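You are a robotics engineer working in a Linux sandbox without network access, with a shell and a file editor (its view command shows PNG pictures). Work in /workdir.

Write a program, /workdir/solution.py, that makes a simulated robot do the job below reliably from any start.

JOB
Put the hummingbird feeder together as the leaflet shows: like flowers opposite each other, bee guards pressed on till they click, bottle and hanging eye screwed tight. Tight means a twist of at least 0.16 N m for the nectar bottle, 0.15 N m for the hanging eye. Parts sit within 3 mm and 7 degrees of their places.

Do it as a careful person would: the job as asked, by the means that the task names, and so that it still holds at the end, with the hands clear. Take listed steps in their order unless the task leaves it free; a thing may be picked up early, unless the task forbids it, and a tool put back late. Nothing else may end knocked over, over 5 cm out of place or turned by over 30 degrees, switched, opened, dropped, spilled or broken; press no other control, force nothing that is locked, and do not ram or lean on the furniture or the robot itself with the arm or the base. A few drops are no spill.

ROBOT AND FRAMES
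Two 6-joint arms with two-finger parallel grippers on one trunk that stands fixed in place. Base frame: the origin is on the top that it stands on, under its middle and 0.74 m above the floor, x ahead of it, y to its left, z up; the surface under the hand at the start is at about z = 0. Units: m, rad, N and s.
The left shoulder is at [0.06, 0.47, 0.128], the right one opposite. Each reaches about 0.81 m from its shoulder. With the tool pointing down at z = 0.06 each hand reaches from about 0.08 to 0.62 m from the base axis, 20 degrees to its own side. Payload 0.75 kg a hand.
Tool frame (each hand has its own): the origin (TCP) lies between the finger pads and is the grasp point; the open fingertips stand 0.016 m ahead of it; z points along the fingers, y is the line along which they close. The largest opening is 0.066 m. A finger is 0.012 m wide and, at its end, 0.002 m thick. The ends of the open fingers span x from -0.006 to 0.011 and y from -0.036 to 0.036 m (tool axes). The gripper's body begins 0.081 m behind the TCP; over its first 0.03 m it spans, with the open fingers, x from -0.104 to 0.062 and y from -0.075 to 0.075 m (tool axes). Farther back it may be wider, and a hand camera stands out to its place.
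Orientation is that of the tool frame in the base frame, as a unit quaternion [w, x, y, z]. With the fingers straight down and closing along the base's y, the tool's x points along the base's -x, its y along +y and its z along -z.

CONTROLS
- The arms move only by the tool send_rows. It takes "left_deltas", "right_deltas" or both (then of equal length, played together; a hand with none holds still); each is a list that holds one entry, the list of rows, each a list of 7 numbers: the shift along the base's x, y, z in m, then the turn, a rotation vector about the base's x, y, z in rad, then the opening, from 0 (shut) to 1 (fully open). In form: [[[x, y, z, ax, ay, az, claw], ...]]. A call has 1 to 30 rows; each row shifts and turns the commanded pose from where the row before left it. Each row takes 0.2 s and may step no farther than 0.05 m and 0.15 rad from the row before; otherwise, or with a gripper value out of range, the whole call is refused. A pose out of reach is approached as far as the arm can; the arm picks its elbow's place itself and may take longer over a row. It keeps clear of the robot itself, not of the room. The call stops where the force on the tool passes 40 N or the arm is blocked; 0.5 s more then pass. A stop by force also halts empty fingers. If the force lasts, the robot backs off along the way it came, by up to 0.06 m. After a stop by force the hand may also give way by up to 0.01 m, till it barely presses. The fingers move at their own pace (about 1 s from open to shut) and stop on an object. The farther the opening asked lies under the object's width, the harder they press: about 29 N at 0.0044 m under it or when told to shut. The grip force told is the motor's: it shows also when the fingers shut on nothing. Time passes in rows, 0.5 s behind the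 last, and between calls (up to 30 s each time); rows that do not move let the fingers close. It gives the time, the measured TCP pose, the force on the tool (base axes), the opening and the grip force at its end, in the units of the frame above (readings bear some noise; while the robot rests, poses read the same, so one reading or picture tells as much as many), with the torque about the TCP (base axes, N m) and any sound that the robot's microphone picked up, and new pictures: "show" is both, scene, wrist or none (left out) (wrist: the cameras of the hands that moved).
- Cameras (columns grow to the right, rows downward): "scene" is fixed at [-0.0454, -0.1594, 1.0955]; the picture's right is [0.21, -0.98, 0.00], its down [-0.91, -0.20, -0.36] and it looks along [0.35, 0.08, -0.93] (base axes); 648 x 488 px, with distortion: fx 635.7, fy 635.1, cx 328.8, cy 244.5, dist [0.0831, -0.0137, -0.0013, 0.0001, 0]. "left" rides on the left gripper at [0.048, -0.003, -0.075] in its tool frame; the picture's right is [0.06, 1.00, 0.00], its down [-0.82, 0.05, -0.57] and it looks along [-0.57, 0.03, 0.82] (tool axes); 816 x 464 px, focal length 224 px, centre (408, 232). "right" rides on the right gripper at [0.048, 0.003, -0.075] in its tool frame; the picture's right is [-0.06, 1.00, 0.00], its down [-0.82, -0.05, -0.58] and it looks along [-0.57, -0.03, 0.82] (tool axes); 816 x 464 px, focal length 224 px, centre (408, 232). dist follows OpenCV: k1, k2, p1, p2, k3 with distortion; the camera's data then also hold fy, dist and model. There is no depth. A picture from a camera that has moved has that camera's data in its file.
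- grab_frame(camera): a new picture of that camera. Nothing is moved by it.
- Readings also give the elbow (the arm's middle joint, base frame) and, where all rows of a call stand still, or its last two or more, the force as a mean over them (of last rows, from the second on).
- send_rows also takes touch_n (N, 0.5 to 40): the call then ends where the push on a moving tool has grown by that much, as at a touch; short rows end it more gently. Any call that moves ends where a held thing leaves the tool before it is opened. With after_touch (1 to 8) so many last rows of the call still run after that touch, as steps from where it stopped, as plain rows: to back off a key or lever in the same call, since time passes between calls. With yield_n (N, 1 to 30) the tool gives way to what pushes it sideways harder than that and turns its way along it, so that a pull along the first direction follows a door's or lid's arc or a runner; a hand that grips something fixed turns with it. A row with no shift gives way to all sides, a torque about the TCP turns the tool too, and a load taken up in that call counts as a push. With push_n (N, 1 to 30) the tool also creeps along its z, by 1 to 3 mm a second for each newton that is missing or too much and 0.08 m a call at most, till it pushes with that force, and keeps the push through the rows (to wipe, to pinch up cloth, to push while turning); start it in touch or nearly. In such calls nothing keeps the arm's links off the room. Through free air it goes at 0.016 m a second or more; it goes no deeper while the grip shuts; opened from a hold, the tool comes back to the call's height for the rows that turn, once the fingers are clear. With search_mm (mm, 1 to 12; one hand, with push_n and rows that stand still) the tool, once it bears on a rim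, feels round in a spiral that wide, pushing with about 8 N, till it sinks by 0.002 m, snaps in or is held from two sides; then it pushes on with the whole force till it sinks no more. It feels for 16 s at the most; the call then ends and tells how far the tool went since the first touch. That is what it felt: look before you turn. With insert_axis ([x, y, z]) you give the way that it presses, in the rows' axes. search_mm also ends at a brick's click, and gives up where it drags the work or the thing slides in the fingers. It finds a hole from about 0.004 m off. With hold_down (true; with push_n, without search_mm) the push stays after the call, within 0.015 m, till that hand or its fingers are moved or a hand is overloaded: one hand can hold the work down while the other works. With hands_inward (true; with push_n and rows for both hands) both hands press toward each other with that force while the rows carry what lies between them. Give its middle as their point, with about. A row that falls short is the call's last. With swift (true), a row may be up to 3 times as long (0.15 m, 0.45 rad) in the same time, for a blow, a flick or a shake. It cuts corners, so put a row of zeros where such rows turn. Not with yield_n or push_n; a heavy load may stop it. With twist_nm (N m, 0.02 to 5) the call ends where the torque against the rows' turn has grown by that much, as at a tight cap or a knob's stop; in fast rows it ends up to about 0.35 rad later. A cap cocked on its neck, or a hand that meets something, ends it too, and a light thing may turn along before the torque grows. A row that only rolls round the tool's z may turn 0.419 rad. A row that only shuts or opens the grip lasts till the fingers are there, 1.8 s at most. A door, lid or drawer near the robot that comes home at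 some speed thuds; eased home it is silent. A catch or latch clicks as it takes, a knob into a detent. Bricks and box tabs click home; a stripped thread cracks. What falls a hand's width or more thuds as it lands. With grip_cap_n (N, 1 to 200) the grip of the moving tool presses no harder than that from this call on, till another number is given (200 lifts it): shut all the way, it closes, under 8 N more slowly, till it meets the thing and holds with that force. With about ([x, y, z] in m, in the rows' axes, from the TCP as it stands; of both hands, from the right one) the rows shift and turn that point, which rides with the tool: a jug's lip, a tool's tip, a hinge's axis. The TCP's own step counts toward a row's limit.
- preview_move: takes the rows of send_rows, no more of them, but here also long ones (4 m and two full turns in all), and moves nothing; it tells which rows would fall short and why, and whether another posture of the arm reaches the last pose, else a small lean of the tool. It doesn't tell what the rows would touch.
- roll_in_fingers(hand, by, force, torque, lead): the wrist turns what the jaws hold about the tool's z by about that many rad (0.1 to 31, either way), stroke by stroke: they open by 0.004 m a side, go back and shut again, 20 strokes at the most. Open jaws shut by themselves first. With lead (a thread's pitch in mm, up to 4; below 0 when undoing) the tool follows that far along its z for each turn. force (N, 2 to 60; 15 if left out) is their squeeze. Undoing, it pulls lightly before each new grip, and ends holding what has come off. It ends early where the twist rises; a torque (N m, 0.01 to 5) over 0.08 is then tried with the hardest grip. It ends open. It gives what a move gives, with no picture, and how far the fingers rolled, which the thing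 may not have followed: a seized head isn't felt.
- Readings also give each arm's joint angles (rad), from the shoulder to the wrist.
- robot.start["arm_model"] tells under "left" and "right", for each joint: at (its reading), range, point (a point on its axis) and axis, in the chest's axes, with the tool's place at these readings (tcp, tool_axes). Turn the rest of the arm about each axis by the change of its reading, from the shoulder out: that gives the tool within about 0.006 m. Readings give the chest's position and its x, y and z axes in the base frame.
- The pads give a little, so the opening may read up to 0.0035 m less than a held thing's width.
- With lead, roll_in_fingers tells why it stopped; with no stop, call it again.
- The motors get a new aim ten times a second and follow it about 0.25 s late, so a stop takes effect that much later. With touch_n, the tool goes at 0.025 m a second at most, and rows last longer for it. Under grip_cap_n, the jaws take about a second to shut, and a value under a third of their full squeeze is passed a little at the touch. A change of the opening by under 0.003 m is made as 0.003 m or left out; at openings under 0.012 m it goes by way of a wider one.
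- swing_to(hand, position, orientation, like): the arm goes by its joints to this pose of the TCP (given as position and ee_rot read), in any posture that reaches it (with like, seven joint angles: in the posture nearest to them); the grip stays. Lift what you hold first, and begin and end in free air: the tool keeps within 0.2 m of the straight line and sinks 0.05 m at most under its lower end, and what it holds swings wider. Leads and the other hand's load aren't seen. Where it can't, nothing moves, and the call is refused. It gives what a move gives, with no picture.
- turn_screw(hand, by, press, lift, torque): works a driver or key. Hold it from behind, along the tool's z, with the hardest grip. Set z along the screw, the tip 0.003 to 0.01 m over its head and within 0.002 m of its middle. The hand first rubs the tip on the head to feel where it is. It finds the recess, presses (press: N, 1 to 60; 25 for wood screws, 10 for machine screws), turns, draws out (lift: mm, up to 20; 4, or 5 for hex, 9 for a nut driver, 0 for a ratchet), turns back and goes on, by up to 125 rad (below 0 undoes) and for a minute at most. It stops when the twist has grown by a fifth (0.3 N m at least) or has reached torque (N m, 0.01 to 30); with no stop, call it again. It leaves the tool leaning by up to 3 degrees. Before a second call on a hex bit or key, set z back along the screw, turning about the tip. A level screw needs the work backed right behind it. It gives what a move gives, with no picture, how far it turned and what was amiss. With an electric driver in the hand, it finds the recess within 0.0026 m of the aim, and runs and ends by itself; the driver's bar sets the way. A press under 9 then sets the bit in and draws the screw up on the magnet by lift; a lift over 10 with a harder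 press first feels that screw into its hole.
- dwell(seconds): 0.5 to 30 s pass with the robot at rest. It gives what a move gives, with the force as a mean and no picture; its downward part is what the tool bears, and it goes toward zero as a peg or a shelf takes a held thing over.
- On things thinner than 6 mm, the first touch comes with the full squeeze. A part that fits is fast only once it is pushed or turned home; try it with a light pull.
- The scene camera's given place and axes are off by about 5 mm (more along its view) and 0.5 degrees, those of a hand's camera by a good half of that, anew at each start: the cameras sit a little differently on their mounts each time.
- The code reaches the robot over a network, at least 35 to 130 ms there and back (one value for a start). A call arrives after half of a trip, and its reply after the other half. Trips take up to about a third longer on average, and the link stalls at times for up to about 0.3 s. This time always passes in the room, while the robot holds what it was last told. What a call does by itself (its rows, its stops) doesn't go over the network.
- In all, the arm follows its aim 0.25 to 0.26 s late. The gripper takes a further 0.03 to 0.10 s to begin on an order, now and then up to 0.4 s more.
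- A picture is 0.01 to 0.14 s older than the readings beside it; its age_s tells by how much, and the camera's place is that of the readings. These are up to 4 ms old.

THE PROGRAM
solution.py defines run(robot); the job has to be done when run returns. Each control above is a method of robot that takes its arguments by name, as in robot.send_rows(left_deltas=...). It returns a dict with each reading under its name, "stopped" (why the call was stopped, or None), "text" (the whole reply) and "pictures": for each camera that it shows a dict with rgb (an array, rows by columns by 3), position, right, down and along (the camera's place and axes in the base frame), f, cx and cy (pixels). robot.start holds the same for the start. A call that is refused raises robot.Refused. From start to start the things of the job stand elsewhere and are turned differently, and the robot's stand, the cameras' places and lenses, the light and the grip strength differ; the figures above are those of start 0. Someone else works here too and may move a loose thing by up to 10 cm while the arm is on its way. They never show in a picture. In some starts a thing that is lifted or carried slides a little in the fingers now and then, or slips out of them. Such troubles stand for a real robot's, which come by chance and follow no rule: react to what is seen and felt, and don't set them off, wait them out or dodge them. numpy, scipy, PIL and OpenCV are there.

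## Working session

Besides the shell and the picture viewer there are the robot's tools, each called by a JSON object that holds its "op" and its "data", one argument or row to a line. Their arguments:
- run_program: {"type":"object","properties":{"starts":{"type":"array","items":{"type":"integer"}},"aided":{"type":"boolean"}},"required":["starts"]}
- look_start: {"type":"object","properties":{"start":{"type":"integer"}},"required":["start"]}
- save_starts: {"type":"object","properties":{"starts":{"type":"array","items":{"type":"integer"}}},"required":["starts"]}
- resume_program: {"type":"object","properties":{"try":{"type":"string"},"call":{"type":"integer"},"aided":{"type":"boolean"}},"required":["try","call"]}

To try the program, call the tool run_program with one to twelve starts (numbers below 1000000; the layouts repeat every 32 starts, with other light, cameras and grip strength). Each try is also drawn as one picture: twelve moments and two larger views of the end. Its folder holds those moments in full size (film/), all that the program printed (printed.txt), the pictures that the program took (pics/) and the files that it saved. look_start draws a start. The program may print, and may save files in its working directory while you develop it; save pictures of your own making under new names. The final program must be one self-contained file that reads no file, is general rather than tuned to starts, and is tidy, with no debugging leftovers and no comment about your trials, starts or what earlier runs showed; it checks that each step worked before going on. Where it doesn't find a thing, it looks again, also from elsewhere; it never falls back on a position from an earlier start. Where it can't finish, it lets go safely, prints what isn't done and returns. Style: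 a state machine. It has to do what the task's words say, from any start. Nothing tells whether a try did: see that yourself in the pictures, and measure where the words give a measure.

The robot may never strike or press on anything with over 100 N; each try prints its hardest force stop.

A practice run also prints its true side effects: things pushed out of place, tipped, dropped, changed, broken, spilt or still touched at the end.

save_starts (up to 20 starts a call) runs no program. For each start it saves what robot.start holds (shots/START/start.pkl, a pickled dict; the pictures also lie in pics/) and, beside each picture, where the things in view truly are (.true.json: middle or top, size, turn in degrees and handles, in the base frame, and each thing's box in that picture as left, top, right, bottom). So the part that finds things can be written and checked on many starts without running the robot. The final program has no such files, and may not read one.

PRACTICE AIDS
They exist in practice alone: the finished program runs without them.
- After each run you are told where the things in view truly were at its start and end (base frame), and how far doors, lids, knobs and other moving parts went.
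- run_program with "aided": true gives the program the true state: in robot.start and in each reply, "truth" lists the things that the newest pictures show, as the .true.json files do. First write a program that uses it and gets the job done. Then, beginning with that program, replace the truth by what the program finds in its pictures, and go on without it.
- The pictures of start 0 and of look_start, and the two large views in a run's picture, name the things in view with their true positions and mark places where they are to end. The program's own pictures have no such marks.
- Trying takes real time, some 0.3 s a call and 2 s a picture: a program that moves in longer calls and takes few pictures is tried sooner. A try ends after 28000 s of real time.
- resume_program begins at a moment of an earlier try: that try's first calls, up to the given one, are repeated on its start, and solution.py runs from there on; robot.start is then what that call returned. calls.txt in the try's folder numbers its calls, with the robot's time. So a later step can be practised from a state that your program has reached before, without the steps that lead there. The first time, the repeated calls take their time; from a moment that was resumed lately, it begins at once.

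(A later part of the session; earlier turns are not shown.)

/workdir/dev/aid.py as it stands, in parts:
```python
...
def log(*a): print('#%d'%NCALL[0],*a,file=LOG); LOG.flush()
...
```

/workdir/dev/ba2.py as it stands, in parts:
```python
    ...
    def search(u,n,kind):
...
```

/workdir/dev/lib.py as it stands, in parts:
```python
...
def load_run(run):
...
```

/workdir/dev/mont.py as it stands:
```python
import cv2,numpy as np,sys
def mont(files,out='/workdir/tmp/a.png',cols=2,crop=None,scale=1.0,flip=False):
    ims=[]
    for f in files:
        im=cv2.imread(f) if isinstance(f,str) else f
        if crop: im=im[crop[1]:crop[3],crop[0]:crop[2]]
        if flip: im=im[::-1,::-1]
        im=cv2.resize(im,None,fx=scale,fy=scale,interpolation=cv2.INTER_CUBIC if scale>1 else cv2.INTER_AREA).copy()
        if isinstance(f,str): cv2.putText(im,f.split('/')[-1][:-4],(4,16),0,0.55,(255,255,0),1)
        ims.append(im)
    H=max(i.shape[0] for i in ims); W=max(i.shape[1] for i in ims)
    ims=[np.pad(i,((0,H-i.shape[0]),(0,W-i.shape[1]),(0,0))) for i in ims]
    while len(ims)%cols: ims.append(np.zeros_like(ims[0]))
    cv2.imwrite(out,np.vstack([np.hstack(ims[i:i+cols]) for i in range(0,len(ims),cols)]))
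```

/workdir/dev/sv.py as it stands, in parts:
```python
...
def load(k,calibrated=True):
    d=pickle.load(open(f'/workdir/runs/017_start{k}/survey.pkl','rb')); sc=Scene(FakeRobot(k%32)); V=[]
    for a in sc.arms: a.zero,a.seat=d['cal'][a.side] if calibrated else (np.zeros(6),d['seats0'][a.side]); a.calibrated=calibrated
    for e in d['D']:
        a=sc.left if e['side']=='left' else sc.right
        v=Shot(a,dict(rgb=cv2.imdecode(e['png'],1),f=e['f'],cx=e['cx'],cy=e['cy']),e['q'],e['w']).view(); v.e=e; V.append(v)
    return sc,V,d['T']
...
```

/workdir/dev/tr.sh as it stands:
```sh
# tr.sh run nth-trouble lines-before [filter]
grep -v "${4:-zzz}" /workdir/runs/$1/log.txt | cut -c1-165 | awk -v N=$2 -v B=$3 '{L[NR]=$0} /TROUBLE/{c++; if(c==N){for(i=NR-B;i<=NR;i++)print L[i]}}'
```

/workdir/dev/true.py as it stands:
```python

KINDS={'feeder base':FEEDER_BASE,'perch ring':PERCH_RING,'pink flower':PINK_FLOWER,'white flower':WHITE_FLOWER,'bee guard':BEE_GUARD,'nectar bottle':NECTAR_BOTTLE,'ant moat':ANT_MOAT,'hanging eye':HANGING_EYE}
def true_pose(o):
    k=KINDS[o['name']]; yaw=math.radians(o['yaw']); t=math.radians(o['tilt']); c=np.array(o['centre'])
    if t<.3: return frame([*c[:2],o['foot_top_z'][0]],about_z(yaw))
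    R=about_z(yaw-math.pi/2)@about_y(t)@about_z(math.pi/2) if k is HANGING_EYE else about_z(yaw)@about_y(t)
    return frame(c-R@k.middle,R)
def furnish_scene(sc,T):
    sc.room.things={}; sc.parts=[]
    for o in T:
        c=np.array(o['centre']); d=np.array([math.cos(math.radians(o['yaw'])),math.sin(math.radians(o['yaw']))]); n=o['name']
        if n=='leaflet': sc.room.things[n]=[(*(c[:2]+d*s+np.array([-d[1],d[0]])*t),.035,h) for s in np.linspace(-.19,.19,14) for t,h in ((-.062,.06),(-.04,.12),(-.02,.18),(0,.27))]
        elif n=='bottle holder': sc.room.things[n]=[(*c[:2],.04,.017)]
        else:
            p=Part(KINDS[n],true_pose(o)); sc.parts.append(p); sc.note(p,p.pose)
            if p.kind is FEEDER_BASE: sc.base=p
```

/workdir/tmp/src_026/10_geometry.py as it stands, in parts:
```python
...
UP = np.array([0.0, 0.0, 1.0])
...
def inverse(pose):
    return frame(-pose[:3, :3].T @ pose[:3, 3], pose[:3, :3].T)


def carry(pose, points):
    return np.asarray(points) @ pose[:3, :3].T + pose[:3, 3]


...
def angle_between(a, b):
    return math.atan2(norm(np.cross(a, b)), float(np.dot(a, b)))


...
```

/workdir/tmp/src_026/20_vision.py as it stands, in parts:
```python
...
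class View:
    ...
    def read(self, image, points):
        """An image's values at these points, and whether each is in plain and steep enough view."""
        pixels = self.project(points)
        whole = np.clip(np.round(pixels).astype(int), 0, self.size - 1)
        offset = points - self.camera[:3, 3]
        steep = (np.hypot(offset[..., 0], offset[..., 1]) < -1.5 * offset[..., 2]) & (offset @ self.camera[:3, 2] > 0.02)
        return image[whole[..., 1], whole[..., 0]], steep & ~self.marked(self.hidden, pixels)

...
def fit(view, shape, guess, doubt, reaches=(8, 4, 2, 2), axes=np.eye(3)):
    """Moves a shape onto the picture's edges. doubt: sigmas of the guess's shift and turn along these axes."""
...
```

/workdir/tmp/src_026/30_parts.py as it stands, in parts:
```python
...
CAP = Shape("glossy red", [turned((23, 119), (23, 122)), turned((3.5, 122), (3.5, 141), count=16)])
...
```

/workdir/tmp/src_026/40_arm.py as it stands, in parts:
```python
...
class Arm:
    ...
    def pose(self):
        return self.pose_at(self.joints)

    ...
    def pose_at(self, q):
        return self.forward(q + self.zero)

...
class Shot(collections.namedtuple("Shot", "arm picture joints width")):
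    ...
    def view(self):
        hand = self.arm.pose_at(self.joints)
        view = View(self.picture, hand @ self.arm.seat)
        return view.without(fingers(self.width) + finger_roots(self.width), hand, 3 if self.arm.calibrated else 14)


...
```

```bash
cd /workdir; for f in runs/02[456]_start*/log.txt; do awk -v F=$(echo $f | cut -d/ -f2) '/TAKE/{on=($0~/bottle/ && $0~/ 47\. *\]/)} on&&/down|slipped|  in |TROUBLE/{sub(/^#[0-9]+ +/,""); s=s" | "$0} on&&/bear/{on=0} END{print F,s}' $f; done | sed 's/  */ /g; s/slipped/sl/g' | cut -c1-230
```

```text
024_start1 
024_start11 | down 2 [-0.3 0.3 -9.7] short 0.4 8.4 | sl False [0. 0. 0.] 0 | in [-0.3 0.5 -3.6] [3. 7.6 8.4]
024_start12 | down 1 [-0.3 -0.8 -9.8] short -0.4 8.1 | sl False [0. 0. 0.] 0 | in [-0.5 -0.4 -4.4] [2.2 1.6 8.1]
024_start14 | down 1 [ 0. 0. -9.1] short 0.1 7.6 | sl False [0. 0. 0.] 0 | in [-0.1 -0.3 -3.9] [1.5 1.3 7.6]
024_start2 | down 1 [ -0.1 -0.7 -10.2] short 0.6 8.6 | sl False [0. 0. 0.] 0 | in [-0.4 -0.5 -3.4] [ 2.5 -0.6 8.6]
024_start4 | down 2 [ -0.2 -0.4 -11.7] short 0.2 9.3 | sl False [0. 0. 0.] 0 | in [ 0.5 -0.3 -3.8] [2. 5.9 9.3]
024_start5 | down 1 [ 0.5 0. -8.5] short 0.5 8.3 | sl False [0. 0. 0.] 0 | in [ 0.6 0.5 -3.5] [2.9 2.1 8.3]
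024_start6 | down 1 [-0.2 -0. -9.2] short 0.8 7.9 | sl False [0. 0. 0.] 0 | in [ 0.1 -0.6 -3.2] [0.3 0.9 7.9]
024_start8 | down 1 [-0.1 0.1 -8.5] short 0.2 8.8 | sl False [0. 0. 0.] 0 | in [-0.1 0.7 -3.8] [3.4 3.4 8.8]
024_start9 
025_start1 
025_start15 | down 1 [ 1.2 -0.9 -1.3] short 7.2 20.2 | sl False [-1.8 0.1 -0.4] 1 | down 1 [-0.4 -0.9 -3.4] short 7.4 19.1 | sl False [0. 0. 0.] 0 | down 1 [-0.7 0.1 -1.2] short 7.5 20.7 | sl False [0. 0. 0.] 0 | down 1 [-0.3 -0.1
025_start16 | down 1 [ -0.4 -0.1 -10.2] short 0.1 8.6 | sl False [0. 0. 0.] 0 | in [-0.9 -0.2 -3.9] [2.7 7.1 8.6]
025_start18 | down 1 [-0.8 -0.3 -9.7] short 0.2 9.4 | sl False [-2.1 -0. 0.3] 1 | in [-2.3 0.2 -4.1] [4. 0.4 9.4]
025_start19 | down 1 [ 0.1 0.4 -9.4] short -0.3 4.2 | sl False [0. 0. 0.] 0 | in [ 0.4 0.6 -4.3] [0.7 1.9 4.2]
025_start2 | down 1 [ 0.5 0.4 -9.5] short 0.6 8.1 | sl False [0. 0. 0.] 0 | in [ 0.2 0.3 -3.4] [ 3.5 -0.3 8.1]
025_start20 | down 2 [ 1. -1.1 -9.7] short 0.1 8.0 | sl False [0. 0. 0.] 0 | in [ 1.3 -1. -3.9] [0. 1. 8.]
025_start21 | down 2 [ 1.2 1. -9.5] short 1.0 8.8 | sl False [0. 0. 0.] 0 | in [ 1.6 0.1 -3. ] [4.3 5.4 8.8]
025_start23 | down 1 [ -0.1 -0.8 -10.3] short -0.3 6.2 | sl False [0. 0. 0.] 0 | in [-0. -0. -4.3] [0.2 2.2 6.2]
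025_start24 
025_start25 
025_start9 | down 1 [ 1.1 0.4 -10. ] short 0.1 6.1 | sl False [0. 0. 0.] 0 | in [ 1.5 0.8 -3.9] [0.7 4.3 6.1]
026_start0 | down 1 [-1. 0. -8.4] short 0.6 11.9 | sl False [0. 0. 0.] 0 | in [-0.7 0.5 -3.4] [ 1.3 4.5 11.9]
026_start1 | down 1 [-1. 0. -9.7] short 0.6 8.3 | sl False [0. 0. 0.] 0 | in [-0.5 0.1 -3.4] [2.5 1.3 8.3]
026_start20 | down 1 [-0.4 -0.2 -9.6] short 0.4 5.6 | sl False [0. 0. 0.] 0 | in [-0.4 -0.1 -3.6] [2.7 1.2 5.6]
026_start24 | down 1 [ 0.1 -0.1 -10. ] short -0.5 9.0 | sl False [0. 0. 0.] 0 | in [-0.1 -0.2 -4.5] [0.3 4.6 9. ]
026_start25 | down 1 [ 0.4 -0.2 -9.8] short 0.3 9.9 | sl False [0. 0. 0.] 0 | in [ 0.3 -0.1 -3.7] [0.5 3.3 9.9]
026_start26 | down 3 [-0. 1.1 -5.8] short 3.4 12.7 | sl True [-0.4 0. 3.6] 0 | TROUBLE the bottle has sl in the fingers | TROUBLE the right arm was stopped: stopped in row 30 (right hand): the force on the tool passed its limit at
026_start27 
026_start29 | down 3 [-0.3 -0.8 -8.9] short 0.9 5.0 | sl False [0. 0. 0.] 0 | in [-0.7 -0.6 -3.1] [-3.4 -7.8 5. ]
026_start3 | down 2 [-0. -0.2 -9.1] short 0.9 6.6 | sl False [0. 0. 0.] 0 | in [ 0.3 -0.2 -3.2] [-0.9 -1.7 6.6]
026_start30 | down 1 [ 0.2 0. -8.6] short -0.6 5.5 | sl False [-2. 0.1 0.2] 1 | in [-0.8 -1.2 -4.8] [1.9 2.2 5.5]
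026_start31 | down 1 [-0.7 -0.1 -8.7] short 0.9 4.5 | sl False [0. 0. 0.] 0 | in [-0.6 0.5 -3.1] [1.3 0.5 4.5]
026_start7 | down 1 [ 0.4 0. -9.1] short 0.3 9.5 | sl False [0. 0. 0.] 0 | in [ 0.2 0.2 -3.7] [1.7 4.1 9.5]
```

```bash
cd /workdir; for f in runs/026_start*/log.txt; do echo $f; awk '/TAKE/{on=($0~/eye/ && $0~/175\. *\]/)} on&&/down|fit green|CATCH|  in |TROUBLE/{sub(/^#[0-9]+ +/,""); print} on&&/bear/{on=0}' $f | sed 's/  */ /g; s/\] \[.*//; s/down [0-9] \[[^]]*\]//' | tr '\n' '|' | cut -c1-700; echo; done
```

```text
runs/026_start0/log.txt
 short 0.7 9.4|in [-1.7 -0.6 -2.7|fit green 0.77/93 [-5.7 -2.5 -1.2|fit green 0.75/92 [-6.6 -3.2 10. |CATCH True T(268 -106 z170 yaw-89 tilt0)|

runs/026_start1/log.txt
 short 0.7 5.5|in [-0.8 0.5 -3.3|fit green 0.81/94 [-1.4 -2. 0.3|fit green 0.78/92 [-1.5 -2. 0.4|CATCH False T(303 -101 z195 yaw82 tilt10)| short -0.3 10.4|in [ 0.1 0.6 -4.3|fit green 0.82/91 [-1.6 -1.8 0.6|fit green 0.77/92 [-1.5 -1.9 0.2|CATCH False T(304 -100 z196 yaw82 tilt10)| short 0.0 8.1|in [-0.8 0.5 -3.9|fit green 0.83/89 [-1.4 -2.2 0.2|fit green 0.77/94 [-1.6 -2.6 0.3|CATCH False T(304 -100 z194 yaw83 tilt11)|TROUBLE the hanging eye does not catch its thread| short 0.8 5.6| short -0.3 6.4|in [-0.6 0.4 -4.3|fit green 0.77/102 [-2.5 2.2 2.7|fit green 0.77/102 [-2.2 2.3 13.6|CATCH True T(304 -106 z171 yaw83 tilt0)|

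runs/026_start20/log.txt
 short 0.6 12.8|in [ 1.3 -0.1 -3.4|fit green 0.07/87 [ -3.8 1.8 -16.7|fit green 0.68/108 [10.5 -5.7 -2.7|CATCH True T(469 -406 z175 yaw-143 tilt2)|

runs/026_start24/log.txt
 short 2.2 7.0| short 1.6 6.0|in [-0.7 -0.3 -2.4|fit green 0.79/97 [-3.3 -2.6 0.9|fit green 0.79/97 [-2.7 -3.8 8.8|CATCH True T(165 -63 z170 yaw100 tilt0)|

runs/026_start25/log.txt
 short 0.6 4.1|in [-2.5 -1.5 -4.6|fit green 0.79/98 [-3.2 -1.1 0.4|fit green 0.77/98 [-3.3 -1.3 9.3|CATCH True T(127 -120 z170 yaw104 tilt1)|

runs/026_start26/log.txt

runs/026_start27/log.txt

runs/026_start29/log.txt
 short 3.7 12.2| short 0.6 11.0|in [ 0.4 -0.7 -3.4|fit green 0.76/101 [-2.7 2.3 1. |fit green 0.76/101 [-3.6 0.9 6.3|CATCH True T(265 -108 z172 yaw-92 tilt1)|

runs/026_start3/log.txt
 short 0.8 5.3|in [ 1.4 0.5 -3.2|fit green 0.82/95 [ 1.9 -1.5 1. |fit green 0.75/96 [ 1.8 -1.8 -0.4|CATCH False T(247 -75 z197 yaw-90 tilt6)| short 0.9 15.2|in [-0.2 1.4 -3.1|fit green 0.82/93 [ 3.3 -0.9 1. |fit green 0.71/99 [ 3.1 -1.1 -0. |CATCH False T(246 -74 z197 yaw-89 tilt7)| short 0.9 8.0|in [ 0.1 0.3 -3.1|fit green 0.80/94 [ 2.9 -3. 0.3|fit green 0.77/94 [ 1.8 -5.5 -0.2|CATCH False T(246 -78 z199 yaw-90 tilt7)|TROUBLE the hanging eye does not catch its thread| short -0.5 6.2| short 1.1 8.5|in [-1.9 0.9 -3.7|fit green 0.79/92 [-2.1 0.3 0.1|fit green 0.74/94 [-2.3 0.3 -0.3|CATCH False T(247 -81 z196 yaw91 tilt6)| short 1.1 8.6|in [-0.6 -0.4 -2.9|fit green 0.79/97 [-1.6 1.4 0.1|fit gre

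runs/026_start30/log.txt
 short 0.1 9.7|in [ 0.1 0.3 -3.9|fit green 0.78/98 [0.6 1.2 0.9|fit green 0.78/99 [ 0.2 -0.8 7.4|CATCH True T(185 -44 z171 yaw-79 tilt0)|

runs/026_start31/log.txt
 short 2.0 4.4| short 2.0 0.2| short 2.2 11.1| short 3.4 9.4| short 5.4 17.2|TROUBLE the hanging eye has slipped in the fingers| short 3.3 20.1| short 1.2 6.5|in [ 0.3 -0.1 -2.8|fit green 0.77/97 [0.9 3.1 3.6|fit green 0.76/93 [1.2 3.2 3.9|CATCH False T(473 -412 z197 yaw38 tilt6)| short 1.1 5.9|in [-0.4 1.2 -2.9|fit green 0.78/95 [-0. 2.6 3.4|fit green 0.75/100 [-0.4 2.6 3.6|CATCH False T(472 -411 z196 yaw37 tilt6)| short 0.7 10.6|in [-0.3 1. -3.3|fit green 0.78/96 [-1.1 2.7 3.3|fit green 0.78/98 [-1.7 2.6 3.6|CATCH False T(471 -411 z193 yaw38 tilt7)|TROUBLE the hanging eye does not catch its thread| short -0.7 3.2| short 1.9 3.9|in [ 0.1 -0.5 -2.1|fit green 0.78/95 [-1.8 2.2 3.7|fit green 0

runs/026_start7/log.txt
 short 2.2 2.0| short 3.4 5.4| short 2.1 9.6| short 4.3 9.4| short 4.2 1.9| short 2.2 1.9|TROUBLE the hanging eye does not go in| short 0.4 9.9| short 1.3 6.9|in [-2.2 -0.9 -3.9|fit green 0.78/97 [ 1.4 -1.5 1.2|fit green 0.78/96 [ 2.1 -0.2 7.3|CATCH True T(189 -27 z171 yaw100 tilt1)|
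```

```bash
cd /workdir; awk '/TAKE/{on=($0~/bottle/ && $0~/ 47\. *\]/)} on{print}' runs/025_start15/log.txt | cut -c1-150 | grep -v "settled\|bear" | head -40;  echo; awk '/TAKE/{on=($0~/bottle/ && $0~/ 47\. *\]/)} on{print}' runs/026_start26/log.txt | cut -c1-150 | grep -v "settled\|bear" | head -30
```

```text
#324 TAKE bottle right score 5.2 [ 274.5 -266.6] -> [ 467.8 -306.5   47. ] tilts 0 0
#326      fit cap 1.00/87 [ 1.2 -3.6  3.5] [0.  0.  0.3]
#326   seen [ 275.7 -270.2] T(276 -269 z0 yaw-62 tilt0)
#328      fit cap 1.00/107 [-0.4 -0.3  2.8] [ 0.   0.  -2.2]
#328   seen [ 275.3 -270.5] T(276 -269 z0 yaw-62 tilt0)
#334      fit glossy red 0.52/191 [-0.7  0.5  1.2] [0.1 0.5 0. ]
#334      fit glossy red 0.15/257 [-0.4  1.1  0.8] [-0.8 -0.2 -0.3]
#334      fit glossy red 0.78/141 [-0.8  1.8  3.3] [1.8 1.  0.1]
#334      fit glossy red 0.07/278 [-0.7  2.1  0.8] [ 0.9  0.5 -0.2]
#334      fit glossy red 0.61/138 [ 0.1 -0.1  0.8] [-1.1 -0.5  0.1]
#334      fit glossy red 0.03/289 [0.  0.2 1.3] [ 1.7  0.9 -0.4]
#334      fit glossy red 0.06/141 [ 0.1 -1.   1.5] [-0.3 -0.3 -1. ]
#334      fit glossy red 0.03/230 [-0.1  0.5  1.3] [ 1.1  0.6 -0.4]
#334      fit glossy red 0.06/149 [-0.   0.4 -0.2] [-0.3 -0.1  0.8]
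#334   held [-23.2  -0.1  -5.4] w 0.0558 32.9 T(277 -268 z26 yaw-62 tilt1)
#336      fit glossy red 0.60/139 [ 0.1  0.  -0.2] [-0.1 -0.2 -0.2]
#336      fit glossy red 0.49/190 [ 1.8 -1.1 -1.6] [-1.  -1.6  0.1]
#336      fit glossy red 0.47/137 [ 1.  -0.5  2.4] [-0.  -0.2 -0.2]
#336      fit glossy red 0.18/256 [-1.9  0.9 -2.1] [-0.2 -0.3 -0.2]
#336      fit glossy red 0.09/147 [ 0.7 -0.7  1.1] [ 0.2 -0.1 -1.3]
#336      fit glossy red 0.09/279 [-0.5  0.7 -0.7] [-0.1 -0.2  0.2]
#336      fit glossy red 0.06/162 [-0.4  0.2 -0.7] [0.1 0.4 0.1]
#336      fit glossy red 0.03/286 [-1.3  0.4 -0.2] [-0.1  0.2 -0.9]
#336      fit glossy red 0.06/240 [-1.5  0.7 -1.2] [ 0.9  2.1 -0.4]
#336      fit base 1.00/85 [-1.3  0.7  3.5] [-0. -0. -0.]
#338      fit glossy red 0.63/137 [ 0.1 -0.1 -0.1] [-0.1 -0.1 -0. ]
#338      fit base 1.00/93 [-0.2  0.2  3.1] [ 0.  -0.   0.1]
#339     down 1 [ 1.2 -0.9 -1.3] short 7.2 20.2
#340      fit glossy red 0.70/141 [-1.7  0.7  0.4] [ 0.4  0.9 -0. ]
#340     slipped False [-1.8  0.1 -0.4] 1
#343      fit glossy red 0.60/139 [ 1.5 -0.9 -0.3] [-0.4 -0.7  0.2]
#343      fit glossy red 0.56/176 [ 0.4 -0.6 -1.7] [-0.7 -0.8  0.2]
#343      fit glossy red 0.43/138 [ 1.  -0.5  2.5] [-0.1 -0.2 -0.2]
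#343      fit glossy red 0.18/252 [-0.9  0.5 -2.1] [-0.4 -0.7 -0.2]
#343      fit glossy red 0.09/142 [ 0.5 -0.5  1.4] [-0.2 -0.8 -0.7]
#343      fit glossy red 0.12/271 [-2.4  1.4 -1.9] [-0.1  0.  -0.4]
#343      fit glossy red 0.06/162 [-0.  -0.1  0. ] [-0.  -0.1 -0.5]
#343      fit glossy red 0.04/282 [-2.2  1.2 -0.8] [ 0.1  0.5 -0.7]
#343      fit glossy red 0.08/234 [ 1.3 -0.3  3.2] [-0.4 -0.9  0.2]
#343      fit base 1.00/93 [0.  0.3 2.5] [ 0.  -0.  -0.1]

#332 TAKE bottle right score 5.2 [ 123.4 -166.2] -> [ 306.9 -105.8   47. ] tilts 0 0
#334      fit cap 1.00/86 [1.5 0.4 0.1] [ 0.   0.  -0.1]
#334   seen [ 124.8 -165.8] T(119 -166 z0 yaw-172 tilt0)
#336      fit cap 1.00/101 [0.2 0.2 0.2] [ 0.  -0.  -3.4]
#336   seen [ 125.  -165.6] T(119 -166 z0 yaw-172 tilt0)
#341      fit glossy red 0.41/186 [1.6 0.1 0.3] [-0.2 -0.7  0. ]
#341      fit glossy red 0.11/247 [0.5 0.5 2.1] [-0.5 -0.5  0.9]
#341      fit glossy red 0.28/137 [0.2 0.1 0.2] [ 0.   0.1 -0. ]
#341      fit glossy red 0.04/269 [ 0.  -0.   0.6] [-0.  -0.9 -0.2]
#341      fit glossy red 0.32/131 [-0.3  0.   1. ] [ 0.   0.6 -0.1]
#341      fit glossy red 0.05/274 [ 0.6 -0.2  1. ] [-0.  -1.  -0.3]
#341      fit glossy red 0.09/139 [ 0.2 -0.1  0.4] [0.2 1.2 0.4]
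#341      fit glossy red 0.08/223 [ 0.8 -0.2  0.8] [ 0.  -0.1 -0.6]
#341      fit glossy red 0.00/145 [0. 0. 0.] [0. 0. 0.]
#341   held [-3.1 -0.2 -0.9] w 0.0557 29.7 T(119 -166 z24 yaw-172 tilt1)
#343      fit glossy red 0.64/181 [0.2 0.9 0.1] [ 0.3  0.1 -0.1]
#343      fit base 1.00/104 [0.  0.4 1.3] [ 0.  -0.  -0.1]
#350      fit glossy red 0.67/182 [ 2.9  1.3 -2.6] [ 0.4 -1.3  0.1]
#350      fit base 1.00/101 [-0.2 -0.   1.5] [ 0.  -0.   0.1]
#355     down 3 [-0.   1.1 -5.8] short 3.4 12.7
#356      fit glossy red 0.69/169 [-0.3 -0.1 -3.6] [-0.2  0.4 -0. ]
#356     slipped True [-0.4  0.   3.6] 0
#357 TROUBLE the bottle has slipped in the fingers
#359    ! stopped in row 30 (right hand): the force on the tool passed its limit at 40 N (the readings are from after the stop); the commanded pose is
#359 TROUBLE the right arm was stopped: stopped in row 30 (right hand): the force on the tool passed its limit at 40 N (the readings are from after th
#389 TROUBLE the base is not to be seen
#418 survey bas(137 -175) ant(544 -282) han(473 1 lying)
#424 survey bas(170 -138) ant(545 -281) han(474 2 lying)
#450 TROUBLE the base is not to be seen
#479 survey bas(232 -117) ant(543 -284) han(473 1 lying)
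```

```bash
cd /workdir; cat dev/g.py; ls runs/026_start26/ | grep -i "o034[1-3]\|o035"; python3 - <<'E'
import cv2,numpy as np
ims=[cv2.imread(f'/workdir/runs/{r}') for r in ['026_start26/o0343_glossy red.jpg','026_start26/o0356_glossy red.jpg','025_start15/o0338_glossy red.jpg','025_start15/o0340_glossy red.jpg']]
ims=[cv2.resize(i,None,fx=.75,fy=.75,interpolation=cv2.INTER_AREA) for i in ims]
cv2.imwrite('/workdir/tmp/a.png',np.vstack([np.hstack(ims[:2]),np.hstack(ims[2:])]))
E
```

```text
# g.py run box scale cols n:name:idx ... raw picture crops with the recorded fits
from lib import *
run,box,sc_,cols=sys.argv[1],eval(sys.argv[2]),float(sys.argv[3]),int(sys.argv[4]); sc,d,shot=load_run(run); ims=[]
for n in map(int,sys.argv[5:]):
    v=shot(n).view(); im=np.clip(v.rgb,0,255).astype(np.uint8)[box[1]:box[3],box[0]:box[2],::-1]
    im=cv2.resize(im,None,fx=sc_,fy=sc_,interpolation=cv2.INTER_CUBIC if sc_>1 else cv2.INTER_AREA); cv2.putText(im,str(n),(3,16),0,.6,(255,255,0),2); ims.append(im)
mont(ims,cols=cols)
o0341_glossy red.jpg
o0343_base.jpg
o0343_glossy red.jpg
o0350_base.jpg
o0350_glossy red.jpg
o0356_glossy red.jpg
```

View /workdir/tmp/a.png

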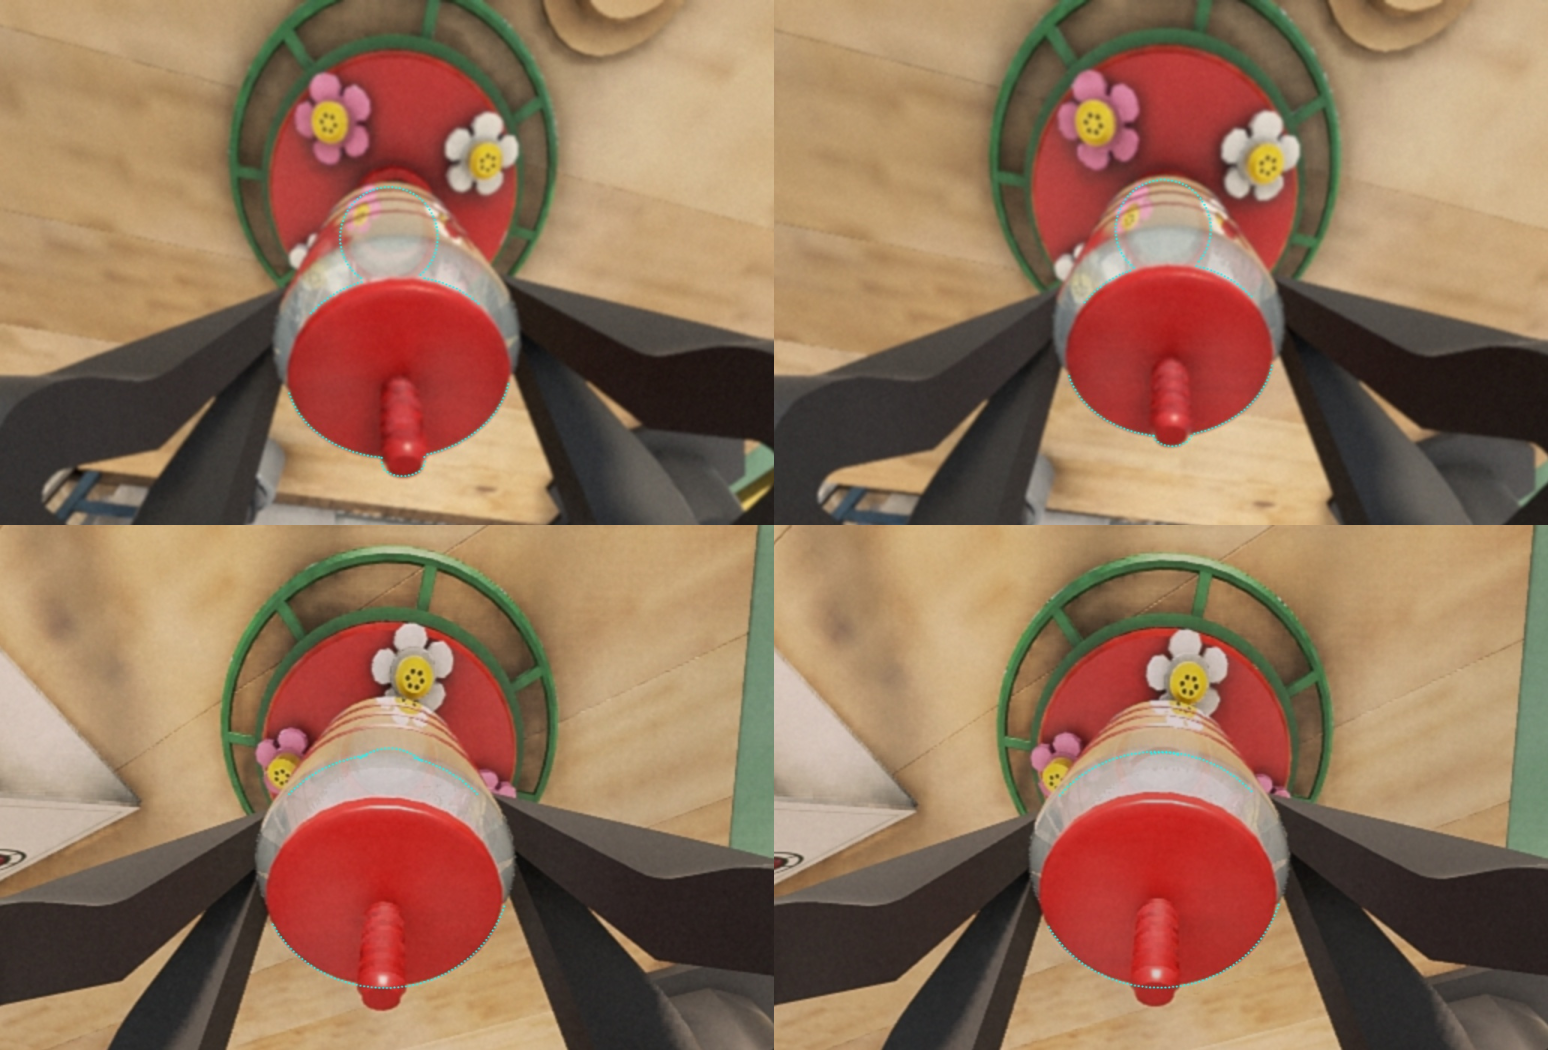

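```bash
cd /workdir/dev; cat > bh.py <<'E'
from lib import *
import re
for run in sorted(r.split('/')[-1] for r in glob.glob('/workdir/runs/02[456]_start*')):
    L=open(f'/workdir/runs/{run}/log.txt').read().split('\n')
    i=[k for k,l in enumerate(L) if 'TAKE bottle' in l and re.search(r' 47\. *\] tilts',l)]
    if not i: continue
    n=lambda l:int(l.split()[0][1:])
    n0=n(next(l for l in L[i[0]:] if ' held ' in l)); n1=n(next(l for l in L[i[0]:] if 'slipped' in l))
    sc,d,shot=load_run(run); F=d['FITS']; arm=sc.right
    hand=lambda n:arm.pose_at(d['SHOTS'][n]['q'])
    prior=inverse(hand(n0))@next(f for f in F if f[0]==n0)[2]
    base=[f for f in F if f[0]<n1 and f[1]=='red'][-1][3]; col=carry(base,UP*0.047)
    out=[run[:3]+'_'+run[9:].ljust(2)]
    out+=[ 'prior',((hand(n1)@prior)[:3,3]-col).round(4)*1000]
    for shape,doubt in ((CAP,[0.002,0.001,0.003,0.005,0.005,0.03]),(CAP,[0.002,0.001,0.003,0.01,0.04,0.03])):
        held=prior; ag=[]
        for m in sorted(k for k in d['SHOTS'] if n0<=k<=n1):
            f=fit(shot(m).view(),shape,hand(m)@held,doubt,(12,8,4,3,2),hand(m)[:3,:3]); held=inverse(hand(m))@f.pose; ag.append(f.agreement)
        out+=['| %.2f'%min(ag),(f.pose[:3,3]-col).round(4)*1000,'%.1f'%np.degrees(angle_between(f.pose[:3,2],UP))]
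    print(*out)
E
OMP_NUM_THREADS=1 python3 bh.py
```

```text
024_11 prior [-0.  -0.1 -3.7] | 0.84 [-0.4  0.6 -3.8] 0.2 | 0.87 [-0.2  1.  -3.7] 0.2
024_12 prior [ 0.1  0.5 -5.3] | 0.66 [-0.1  0.2 -4.5] 0.4 | 0.69 [ 0.1 -0.2 -4.5] 0.6
024_14 prior [ 0.2  0.1 -6. ] | 0.87 [ 0.1 -0.4 -3.8] 0.2 | 0.86 [-0.1 -0.8 -3.8] 0.4
024_2  prior [-0.4 -0.5 -2.4] | 0.65 [-1.  -0.5 -3.5] 0.2 | 0.66 [-0.8 -0.5 -3.5] 0.3
024_4  prior [ 1.5  0.4 -4.4] | 0.73 [ 0.4 -0.2 -3.9] 0.6 | 0.72 [ 0.1 -0.3 -3.9] 0.7
024_5  prior [ 0.5  0.7 -3.3] | 0.58 [ 0.6  0.2 -3.2] 0.1 | 0.58 [-0.   0.4 -3.4] 0.4
024_6  prior [ 0.1 -0.6 -3.2] | 0.49 [-0.6 -0.1 -3. ] 0.6 | 0.51 [-0.9  0.5 -3. ] 0.9
024_8  prior [-0.7  0.7 -4.6] | 0.57 [-0.6  0.2 -4. ] 0.1 | 0.59 [-0.1  0.2 -3.9] 0.4
025_15 prior [23.  -9.7 -2.4] | 0.68 [22.8 -9.9 -0.9] 0.2 | 0.67 [20.5 -9.5 -1.1] 1.2
025_16 prior [-0.5 -0.1 -3.9] | 0.85 [-0.5  0.3 -3.9] 0.4 | 0.84 [-0.5  0.5 -3.9] 0.5
025_18 prior [ 0.3 -0.9 -2.7] | 0.67 [-0.4 -0.8 -3.8] 0.2 | 0.68 [-0.7 -0.3 -3.8] 0.4
025_19 prior [ 0.6  0.8 -5.1] | 0.93 [ 0.6  1.  -4.2] 0.7 | 0.93 [ 0.4  1.1 -4.2] 0.8
025_2  prior [-0.1  0.5 -2.6] | 0.70 [-0.3  0.5 -3.9] 0.2 | 0.71 [-0.1  0.4 -3.8] 0.1
025_20 prior [ 2.3 -1.2 -3.3] | 0.76 [ 1.4 -1.1 -3.7] 0.4 | 0.78 [ 0.2 -0.7 -3.8] 1.0
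025_21 prior [0.7 0.1 3.1] | 0.85 [ 0.8 -0.1 -3. ] 0.4 | 0.85 [ 1.4  0.1 -2.9] 0.6
025_23 prior [ 0.9  0.5 -4.5] | 0.76 [ 0.1  0.  -4.3] 0.4 | 0.77 [ 0.2  0.  -4.3] 0.4
025_9  prior [ 1.1  0.3 -5. ] | 0.66 [ 1.1  0.4 -4. ] 0.3 | 0.65 [ 0.4  0.1 -4.1] 0.6
026_0  prior [-0.1 -0.1 -4. ] | 0.83 [-0.7  0.7 -4. ] 0.2 | 0.83 [-0.8  0.8 -4. ] 0.0
026_1  prior [ 0.5  0.4 -4.4] | 0.80 [-0.7  0.1 -3.5] 0.6 | 0.81 [-0.7  0.5 -3.5] 0.8
026_20 prior [ 0.8 -0.5 -2.6] | 0.75 [-0.5 -0.2 -3.7] 0.3 | 0.75 [-0.8 -0.3 -3.7] 0.4
026_24 prior [ 0.3  0.1 -5.5] | 0.94 [-0.3 -0.3 -4.6] 0.1 | 0.93 [-0.4 -0.3 -4.6] 0.1
026_25 prior [ 0.1 -0.3  1.8] | 0.78 [ 0.1 -0.2 -3.8] 0.5 | 0.78 [ 0.1  0.1 -3.8] 0.6
026_26 prior [-0.9  0.9  1.7] | 0.66 [-0.7  1.2 -4.3] 0.5 | 0.66 [-0.6  1.2 -4.3] 0.4
026_29 prior [-1.8 -0.8 -0.6] | 0.85 [-1.5 -0.7 -3.3] 0.5 | 0.84 [-1.3 -0.6 -3.2] 0.6
026_3  prior [ 0.7 -0.4 -3.7] | 0.85 [-0.  -0.3 -3.2] 0.4 | 0.86 [-0.1 -0.3 -3.2] 0.4
026_30 prior [ 0.6 -0.2 -6.7] | 0.81 [ 0.8 -0.1 -4.5] 0.2 | 0.81 [ 0.5 -0.3 -4.5] 0.3
026_31 prior [-0.4  0.2 -4.5] | 0.66 [-0.8  0.8 -3.2] 0.0 | 0.65 [-0.6  0.9 -3.2] 0.1
026_7  prior [ 0.4  0.6 -3.4] | 0.88 [ 0.1 -0.1 -3.7] 0.4 | 0.88 [ 0.3 -0.1 -3.7] 0.4
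```

```bash
cd /workdir; for f in runs/02[456]_start*/log.txt; do awk -v F=$(echo $f | cut -d/ -f2) '/TAKE/{t=$3" "$4; held=0} / held /{held=1} /TROUBLE the fingers|left the tool|leaves the tool|slipped out/{print F, t, held, substr($0,1,120)}' $f; done; grep -h "^#[0-9]* *! " runs/02[456]_start*/log.txt | sed 's/^#[0-9]* *! //; s/[0-9.]\+/N/g' | cut -c1-110 | sort | uniq -c | sort -rn | head -20; tail -15 runs/026_start25/printed.txt | cut -c1-250
```

```text
024_start2 base right 0 #114 TROUBLE the fingers do not hold the base rightly
024_start4 perch ring 1 #80    ! stopped in row 1 (left hand): the held thing left the tool; the commanded pose is now the measured one
024_start4 perch ring 1 #80 TROUBLE the left arm was stopped: stopped in row 1 (left hand): the held thing left the tool; the commanded pose is 
024_start4 base left 1 #158    ! stopped in row 5 (left hand): the held thing left the tool; the commanded pose is now the measured one
024_start4 base left 1 #158 TROUBLE the left arm was stopped: stopped in row 5 (left hand): the held thing left the tool; the commanded pose is
024_start5 hanging eye 0 #503 TROUBLE the fingers do not hold the hanging eye rightly
025_start20 hanging eye 1 #511 TROUBLE the fingers do not hold the hanging eye rightly
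025_start21 perch ring 1 #93    ! stopped in row 6 (left hand): the held thing left the tool; the commanded pose is now the measured one
025_start21 perch ring 1 #93 TROUBLE the left arm was stopped: stopped in row 6 (left hand): the held thing left the tool; the commanded pose is 
025_start23 white flower 1 #178    ! stopped in row 5 (right hand): the held thing left the tool; the commanded pose is now the measured one
025_start23 white flower 1 #178 TROUBLE the right arm was stopped: stopped in row 5 (right hand): the held thing left the tool; the commanded pose 
026_start20 hanging eye 1 #493 TROUBLE the fingers do not hold the hanging eye rightly
026_start25 ant moat 1 #472 TROUBLE the fingers do not hold the ant moat rightly
026_start31 base right 0 #112 TROUBLE the fingers do not hold the base rightly
    119 heard: snap
     86 stopped in row N (right hand): the torque grew by the amount asked; the commanded pose is now the measured one
      7 right hand out of reach, approached as far as the arm can: row N (row N: the arm would meet the robot's body; 
      4 stopped in row N (right hand): the force on the tool passed its limit at N N (the readings are from after the 
      3 stopped in row N (left hand): the held thing left the tool; the commanded pose is now the measured one
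      1 stopped in row N (right hand): the held thing left the tool; the commanded pose is now the measured one
      1 right hand out of reach, approached as far as the arm can: row N (row N: the arm can't take that pose from thi
      1 heard: thud
FLOWERS: the base is not where it was
MOAT: the fingers do not hold the ant moat rightly
The feeder is put together.
```

```bash
cd /workdir; bash dev/tr.sh 026_start25 1 7 bear; echo; bash dev/tr.sh 026_start25 2 12 bear; grep -A3 "#472 TROUBLE" runs/026_start25/log.txt | cut -c1-150; echo; bash dev/tr.sh 026_start31 1 9 bear; echo; bash dev/tr.sh 024_start2 1 8 bear
```

```text
#185      fit pink 0.66/119 [1.2 1.3 2.1] [ 0.1 -0.1 -0.8]
#185   seen [406.3 103.6] T(394 110 z0 yaw42 tilt0)
#187     settled 2 [ 0.7 -0.   0.1]
#191      fit pink 0.93/108 [-0.1  1.8 -1.6] [-0.   0.1 -0.1]
#191   held [0.9 1.1 2.2] w 0.0343 22.1 T(393 108 z15 yaw42 tilt1)
#193      fit pink 0.71/107 [-0.6 -0.1 -0.4] [0.  0.4 0.2]
#193      fit base 0.95/57 [ 0.5 -0.4  0.1] [ 0.1 -0.   0.4]
#193 TROUBLE the base is not where it was

#459     down 1 [  3.3   1.8 -19.2] short 0.0 10.5
#459   let go [ 245.2 -283.9    0. ] [ 1.5  3.6 10.5]
#462      fit green 1.00/180 [0.6 0.  1.7] [ 0.  -0.  -0.9]
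#462   seen [ 245.8 -283.9] T(242 -282 z0 yaw-33 tilt0)
#462 TAKE ant moat right score 3.9 [ 245.8 -283.9] -> [ 139.7 -114.8  175. ] tilts 0 0
#464      fit green 1.00/138 [-0.3 -0.2  0.9] [-0.  -0.  -1.5]
#464   seen [ 245.5 -284.1] T(242 -282 z0 yaw-33 tilt0)
#466      fit green 1.00/175 [-0.1 -0.2  0.3] [-0.   0.  -0.8]
#466   seen [ 245.4 -284.3] T(242 -282 z0 yaw-33 tilt0)
#467     settled 1 [-0.3  0.5 -0.2]
#471      fit green 0.92/165 [0.2 0.5 0.8] [-0.3 -0.  -0.1]
#471   held [-0.9  0.2 -2.7] w 0.0527 15.9 T(242 -281 z26 yaw-33 tilt0)
#472 TROUBLE the fingers do not hold the ant moat rightly
#472 TROUBLE the fingers do not hold the ant moat rightly
#501 survey bas(136 -117) ant(368 -160) han(366 13 lying)
#501 TAKE ant moat right score 4.0 [ 368.4 -160. ] -> [ 136.1 -117.5  175. ] tilts 0 0
#503      fit green 1.00/136 [ 0.4 -1.6  0.6] [-0.  -0.  -0.4]

#101      fit green 1.00/162 [ 0.1 -0.2  1.6] [-0.   0.   1.7]
#101   seen [ 260.  -312.5] T(266 -312 z0 yaw-106 tilt0)
#101 TAKE base right score 1.0 [382.4  20.6] -> [ 470. -420.    0.] tilts 12 12
#103      fit base 0.90/286 [ 0.1 -0.6  0.1] [ 0.2 -0.3 -1.3]
#103   seen [382.5  19.9] T(384 23 z0 yaw94 tilt0)
#105      fit base 0.90/255 [-0.6 -0.5  0.5] [ 0.  -0.2 -0.1]
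#105   seen [381.9  19.5] T(384 23 z0 yaw94 tilt0)
#108     settled 3 [-0.2 -0.3 -5.1]
#111     settled 2 [ 5.1 -1.1 10.8]
#112 TROUBLE the fingers do not hold the base rightly

#104   seen [ 275.7 -255.4] T(283 -263 z0 yaw-40 tilt0)
#104 TAKE base right score 0.9 [252.6  44.3] -> [ 380. -390.    0.] tilts 0 0
#106      fit base 0.93/278 [-0.4  8.5  1.2] [-0.1  0.   6. ]
#106   seen [252.3  52.7] T(271 47 z0 yaw-90 tilt0)
#108      fit base 0.85/276 [-0.8  0.5  1.2] [-0.2 -0.  -0.2]
#108   seen [251.5  53.2] T(271 47 z0 yaw-90 tilt0)
#110     settled 2 [0.  0.4 0. ]
#113     settled 2 [ 7.4  0.2 12. ]
#114 TROUBLE the fingers do not hold the base rightly
```

```bash
cd /workdir/dev; python3 - <<'E'
import pickle,numpy as np
np.set_printoptions(precision=3,suppress=True,linewidth=200)
for run,a,b in(('026_start31',102,112),('024_start2',105,114)):
    for r in pickle.load(open(f'/workdir/runs/{run}/rec.pkl','rb'))['REC']:
        if a<=r['n']<=b: print(r['n'],(r['pose'][:3,3]*1000).round(1),'q',r['q'],'lag',((r['aim']-r['q'])*1000).round(),r['f'])
E
grep -A1 "^#1\(09\|1[0-2]\) " ../runs/026_start31/texts.txt | cut -c1-200 | head
```

```text
102 [371.8   8.5 113.6] q [ 1.013  0.668  0.963 -0.016  1.263 -0.092] lag [  5.   1. -27.   1.   8.  -0.] [-10.9 -18.7  -4.1]
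104 [383.2  13.3  75.3] q [ 1.006  0.729  0.982 -0.031  1.178 -0.061] lag [-1. -6. -0. -2. -8.  5.] [2.1 2.9 5. ]
106 [380.2  19.1  69.3] q [ 1.016  0.738  0.987 -0.03   1.153 -0.057] lag [  3. -10.   5.   6.  -5.   4.] [1.5 1.8 4.9]
107 [380.1  17.9  67.3] q [ 1.014  0.74   0.991 -0.027  1.153 -0.054] lag [  3. -18.   7.   5.  -4.   2.] [-0.4 -2.4  3. ]
108 [380.6  17.   66. ] q [ 1.013  0.739  0.996 -0.029  1.15  -0.054] lag [  3. -21.   3.   6.  -1.   0.] [-3.4 -6.7 -0.2]
109 [384.8  21.8  60.4] q [ 1.012  0.757  0.984 -0.031  1.126 -0.053] lag [ -2. -11.   5.   4. -11.  -8.] [0.4 0.7 4.1]
110 [391.9  19.8  64. ] q [ 1.001  0.753  0.983 -0.031  1.118 -0.058] lag [16. -3. 19.  9. -7.  3.] [10.1  8.3 13.3]
111 [387.6  19.7  63.6] q [ 1.006  0.745  0.998 -0.031  1.114 -0.057] lag [22. 14. 17. 12. -3.  4.] [12.2  6.8 20.8]
112 [381.2  24.   63.9] q [ 1.02   0.744  0.998 -0.032  1.114 -0.05 ] lag [ 8. 15. 17. 13. -3. -3.] [ 6.4  4.7 16.7]
105 [253.6  39.  113.3] q [1.152 0.737 0.816 0.04  1.61  2.584] lag [  4.   0. -23.  -3.   9.   4.] [ -9.2 -20.8  -5. ]
107 [254.3  50.   71.9] q [1.161 0.804 0.83  0.031 1.53  2.488] lag [  4. -15.  23.  -3. -20.  -6.] [2.2 4.4 4.9]
109 [250.1  48.9  55.1] q [1.167 0.805 0.885 0.035 1.48  2.493] lag [  1. -20.  -2.   3.  -0.   4.] [ 5.1 11.2  3.7]
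110 [252.6  50.3  66.2] q [1.165 0.792 0.871 0.03  1.489 2.495] lag [ -0. -16.  -5.   6.   4.   3.] [ 4.5 10.   4.2]
111 [252.2  51.2  57.6] q [1.166 0.796 0.893 0.031 1.459 2.495] lag [ -2. -11.   3.   6.  -2.  -1.] [1.7 3.3 4.6]
112 [253.3  49.   55.1] q [1.16  0.796 0.901 0.037 1.457 2.496] lag [  4. -11.  -3.  -0.  -3.   2.] [ -6.3 -15.   -1.1]
113 [260.   50.1  64.2] q [1.155 0.789 0.884 0.023 1.463 2.485] lag [ 13.   3.  11.   9. -10.  12.] [ 7.7  6.2 15.3]
114 [248.2  54.7  63.5] q [1.173 0.787 0.89  0.035 1.455 2.492] lag [-6.  5.  5. -3. -2.  4.] [-0.2  3.1 12.7]
#109 send_rows {'right_deltas': 5} [0.3824, 0.0352, 0.0621] [0.4, 0.7, 4.1] [-0.22, 0.24, -0.06] 0.065 0.1 []
#110 send_rows {'right_deltas': 8} [0.3895, 0.0333, 0.0659] [10.1, 8.3, 13.3] [-0.22, 0.58, 0.08] 0.0646 0.1 []
#111 send_rows {'right_deltas': 8} [0.3852, 0.0331, 0.0654] [12.2, 6.8, 20.8] [-0.27, 0.82, 0.22] 0.0642 0.0 []
#112 send_rows {'right_deltas': 1, 'grip_cap_n': 40} [0.3786, 0.0374, 0.0658] [6.4, 4.7, 16.7] [-0.39, 0.26, 0.02] 0.0 24.0 []
#113 send_rows {'left_deltas': 1} [0.2461, 0.4288, 0.2535] [1.6, -1.8, -0.3] [0.05, -0.05, 0.01] 0.0243 0.0 []
```

```bash
cd /workdir; for f in runs/02[56]_start*/log.txt; do awk -v F=$(echo $f | cut -d/ -f2) '/TAKE/{t=$3" "$4; on=1; c=0; N++} on&&/settled/{c++; s=$0} on&&(/ held /||/TROUBLE/){on=0; if(c>1) print F,t,s,"|",substr($0,1,40)} END{print F,"takes",N > "/dev/stderr"}' $f 2>>tmp/n.txt; done | sed 's/  */ /g' | cut -c1-130 | shuf -n 40 --random-source=solution.py | sort; awk '{s+=$3} END{print s}' tmp/n.txt; rm tmp/n.txt;  for f in runs/02[56]_start*/log.txt; do awk '/TAKE/{on=1; c=0} on&&/settled/{c++} on&&(/ held /||/TROUBLE/){on=0; if(c>1) print}' $f; done | wc -l
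```

```text
025_start15 ant moat #538 settled 2 [ 0.6 -0.3 1.5] | #541 held [ 1.9 -0.4 0.6] w 0.0533 12
025_start15 hanging eye #582 settled 2 [-1.9 -0.5 0.4] | #585 held [-4.1 -0.3 2.5] w 0.0325 23
025_start18 pink flower #164 settled 2 [0.8 0.4 2.3] | #167 held [0.5 1.1 1.8] w 0.0342 25.0 
025_start2 bottle right #370 settled 1 [-0.9 -0.1 -1.5] | #373 held [ 2.7 -0.2 2. ] w 0.0559 32
025_start2 hanging eye #540 settled 1 [0.1 0. 0.1] | #543 held [-14. -0.2 -2.5] w 0.003 
025_start20 ant moat #457 settled 1 [-0.8 -0. -0.8] | #460 held [ 0.2 -0. 1.8] w 0.0532 13
025_start20 base right #94 settled 1 [-0.2 -0.4 -0.4] | #97 held [-1.7 -0.1 -1.6] w 0.0479 27.
025_start21 base right #161 settled 2 [-0.3 -0.5 0.1] | #164 held [-1.2 -0.2 -0.9] w 0.0484 27
025_start21 pink flower #256 settled 2 [ 0.2 1.3 -0.8] | #259 held [-2.3 -0.7 -0.9] w 0.034 24.
025_start24 pink flower #266 settled 1 [-0.3 -1.1 -1.1] | #269 held [ 0.4 -0.6 -2.8] w 0.0344 22
025_start9 white flower #220 settled 2 [ 2.4 -2.5 1.2] | #223 held [ 0.6 0.8 -1. ] w 0.0342 27
026_start20 base right #94 settled 1 [-0.7 -1.2 -1.6] | #97 held [-1.4 0.1 -2. ] w 0.0482 27.
026_start20 white flower #190 settled 1 [-1.3 -1.1 1. ] | #193 held [-0.8 0.8 2. ] w 0.0342 26
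026_start24 white flower #92 settled 1 [0.5 0.1 0.9] | #95 held [ 0.1 0.8 -0.1] w 0.0344 22.
026_start30 bottle right #442 settled 2 [-0.5 -0.2 0. ] | #445 held [-1.6 0.2 2.7] w 0.0563 22
026_start30 white flower #148 settled 1 [ 0. -0.1 0.2] | #151 held [-0.9 0.5 -1.6] w 0.0343 22
026_start31 base right #111 settled 2 [ 5.1 -1.1 10.8] | #112 TROUBLE the fingers do not hold the
026_start31 base right #152 settled 2 [-0.9 -1. -1.3] | #155 held [-2. -0.5 -2.3] w 0.0483 30
026_start31 bottle right #442 settled 1 [-0.1 0. -0.5] | #445 held [-2.2 -0.4 0.8] w 0.0562 30
388
19
```

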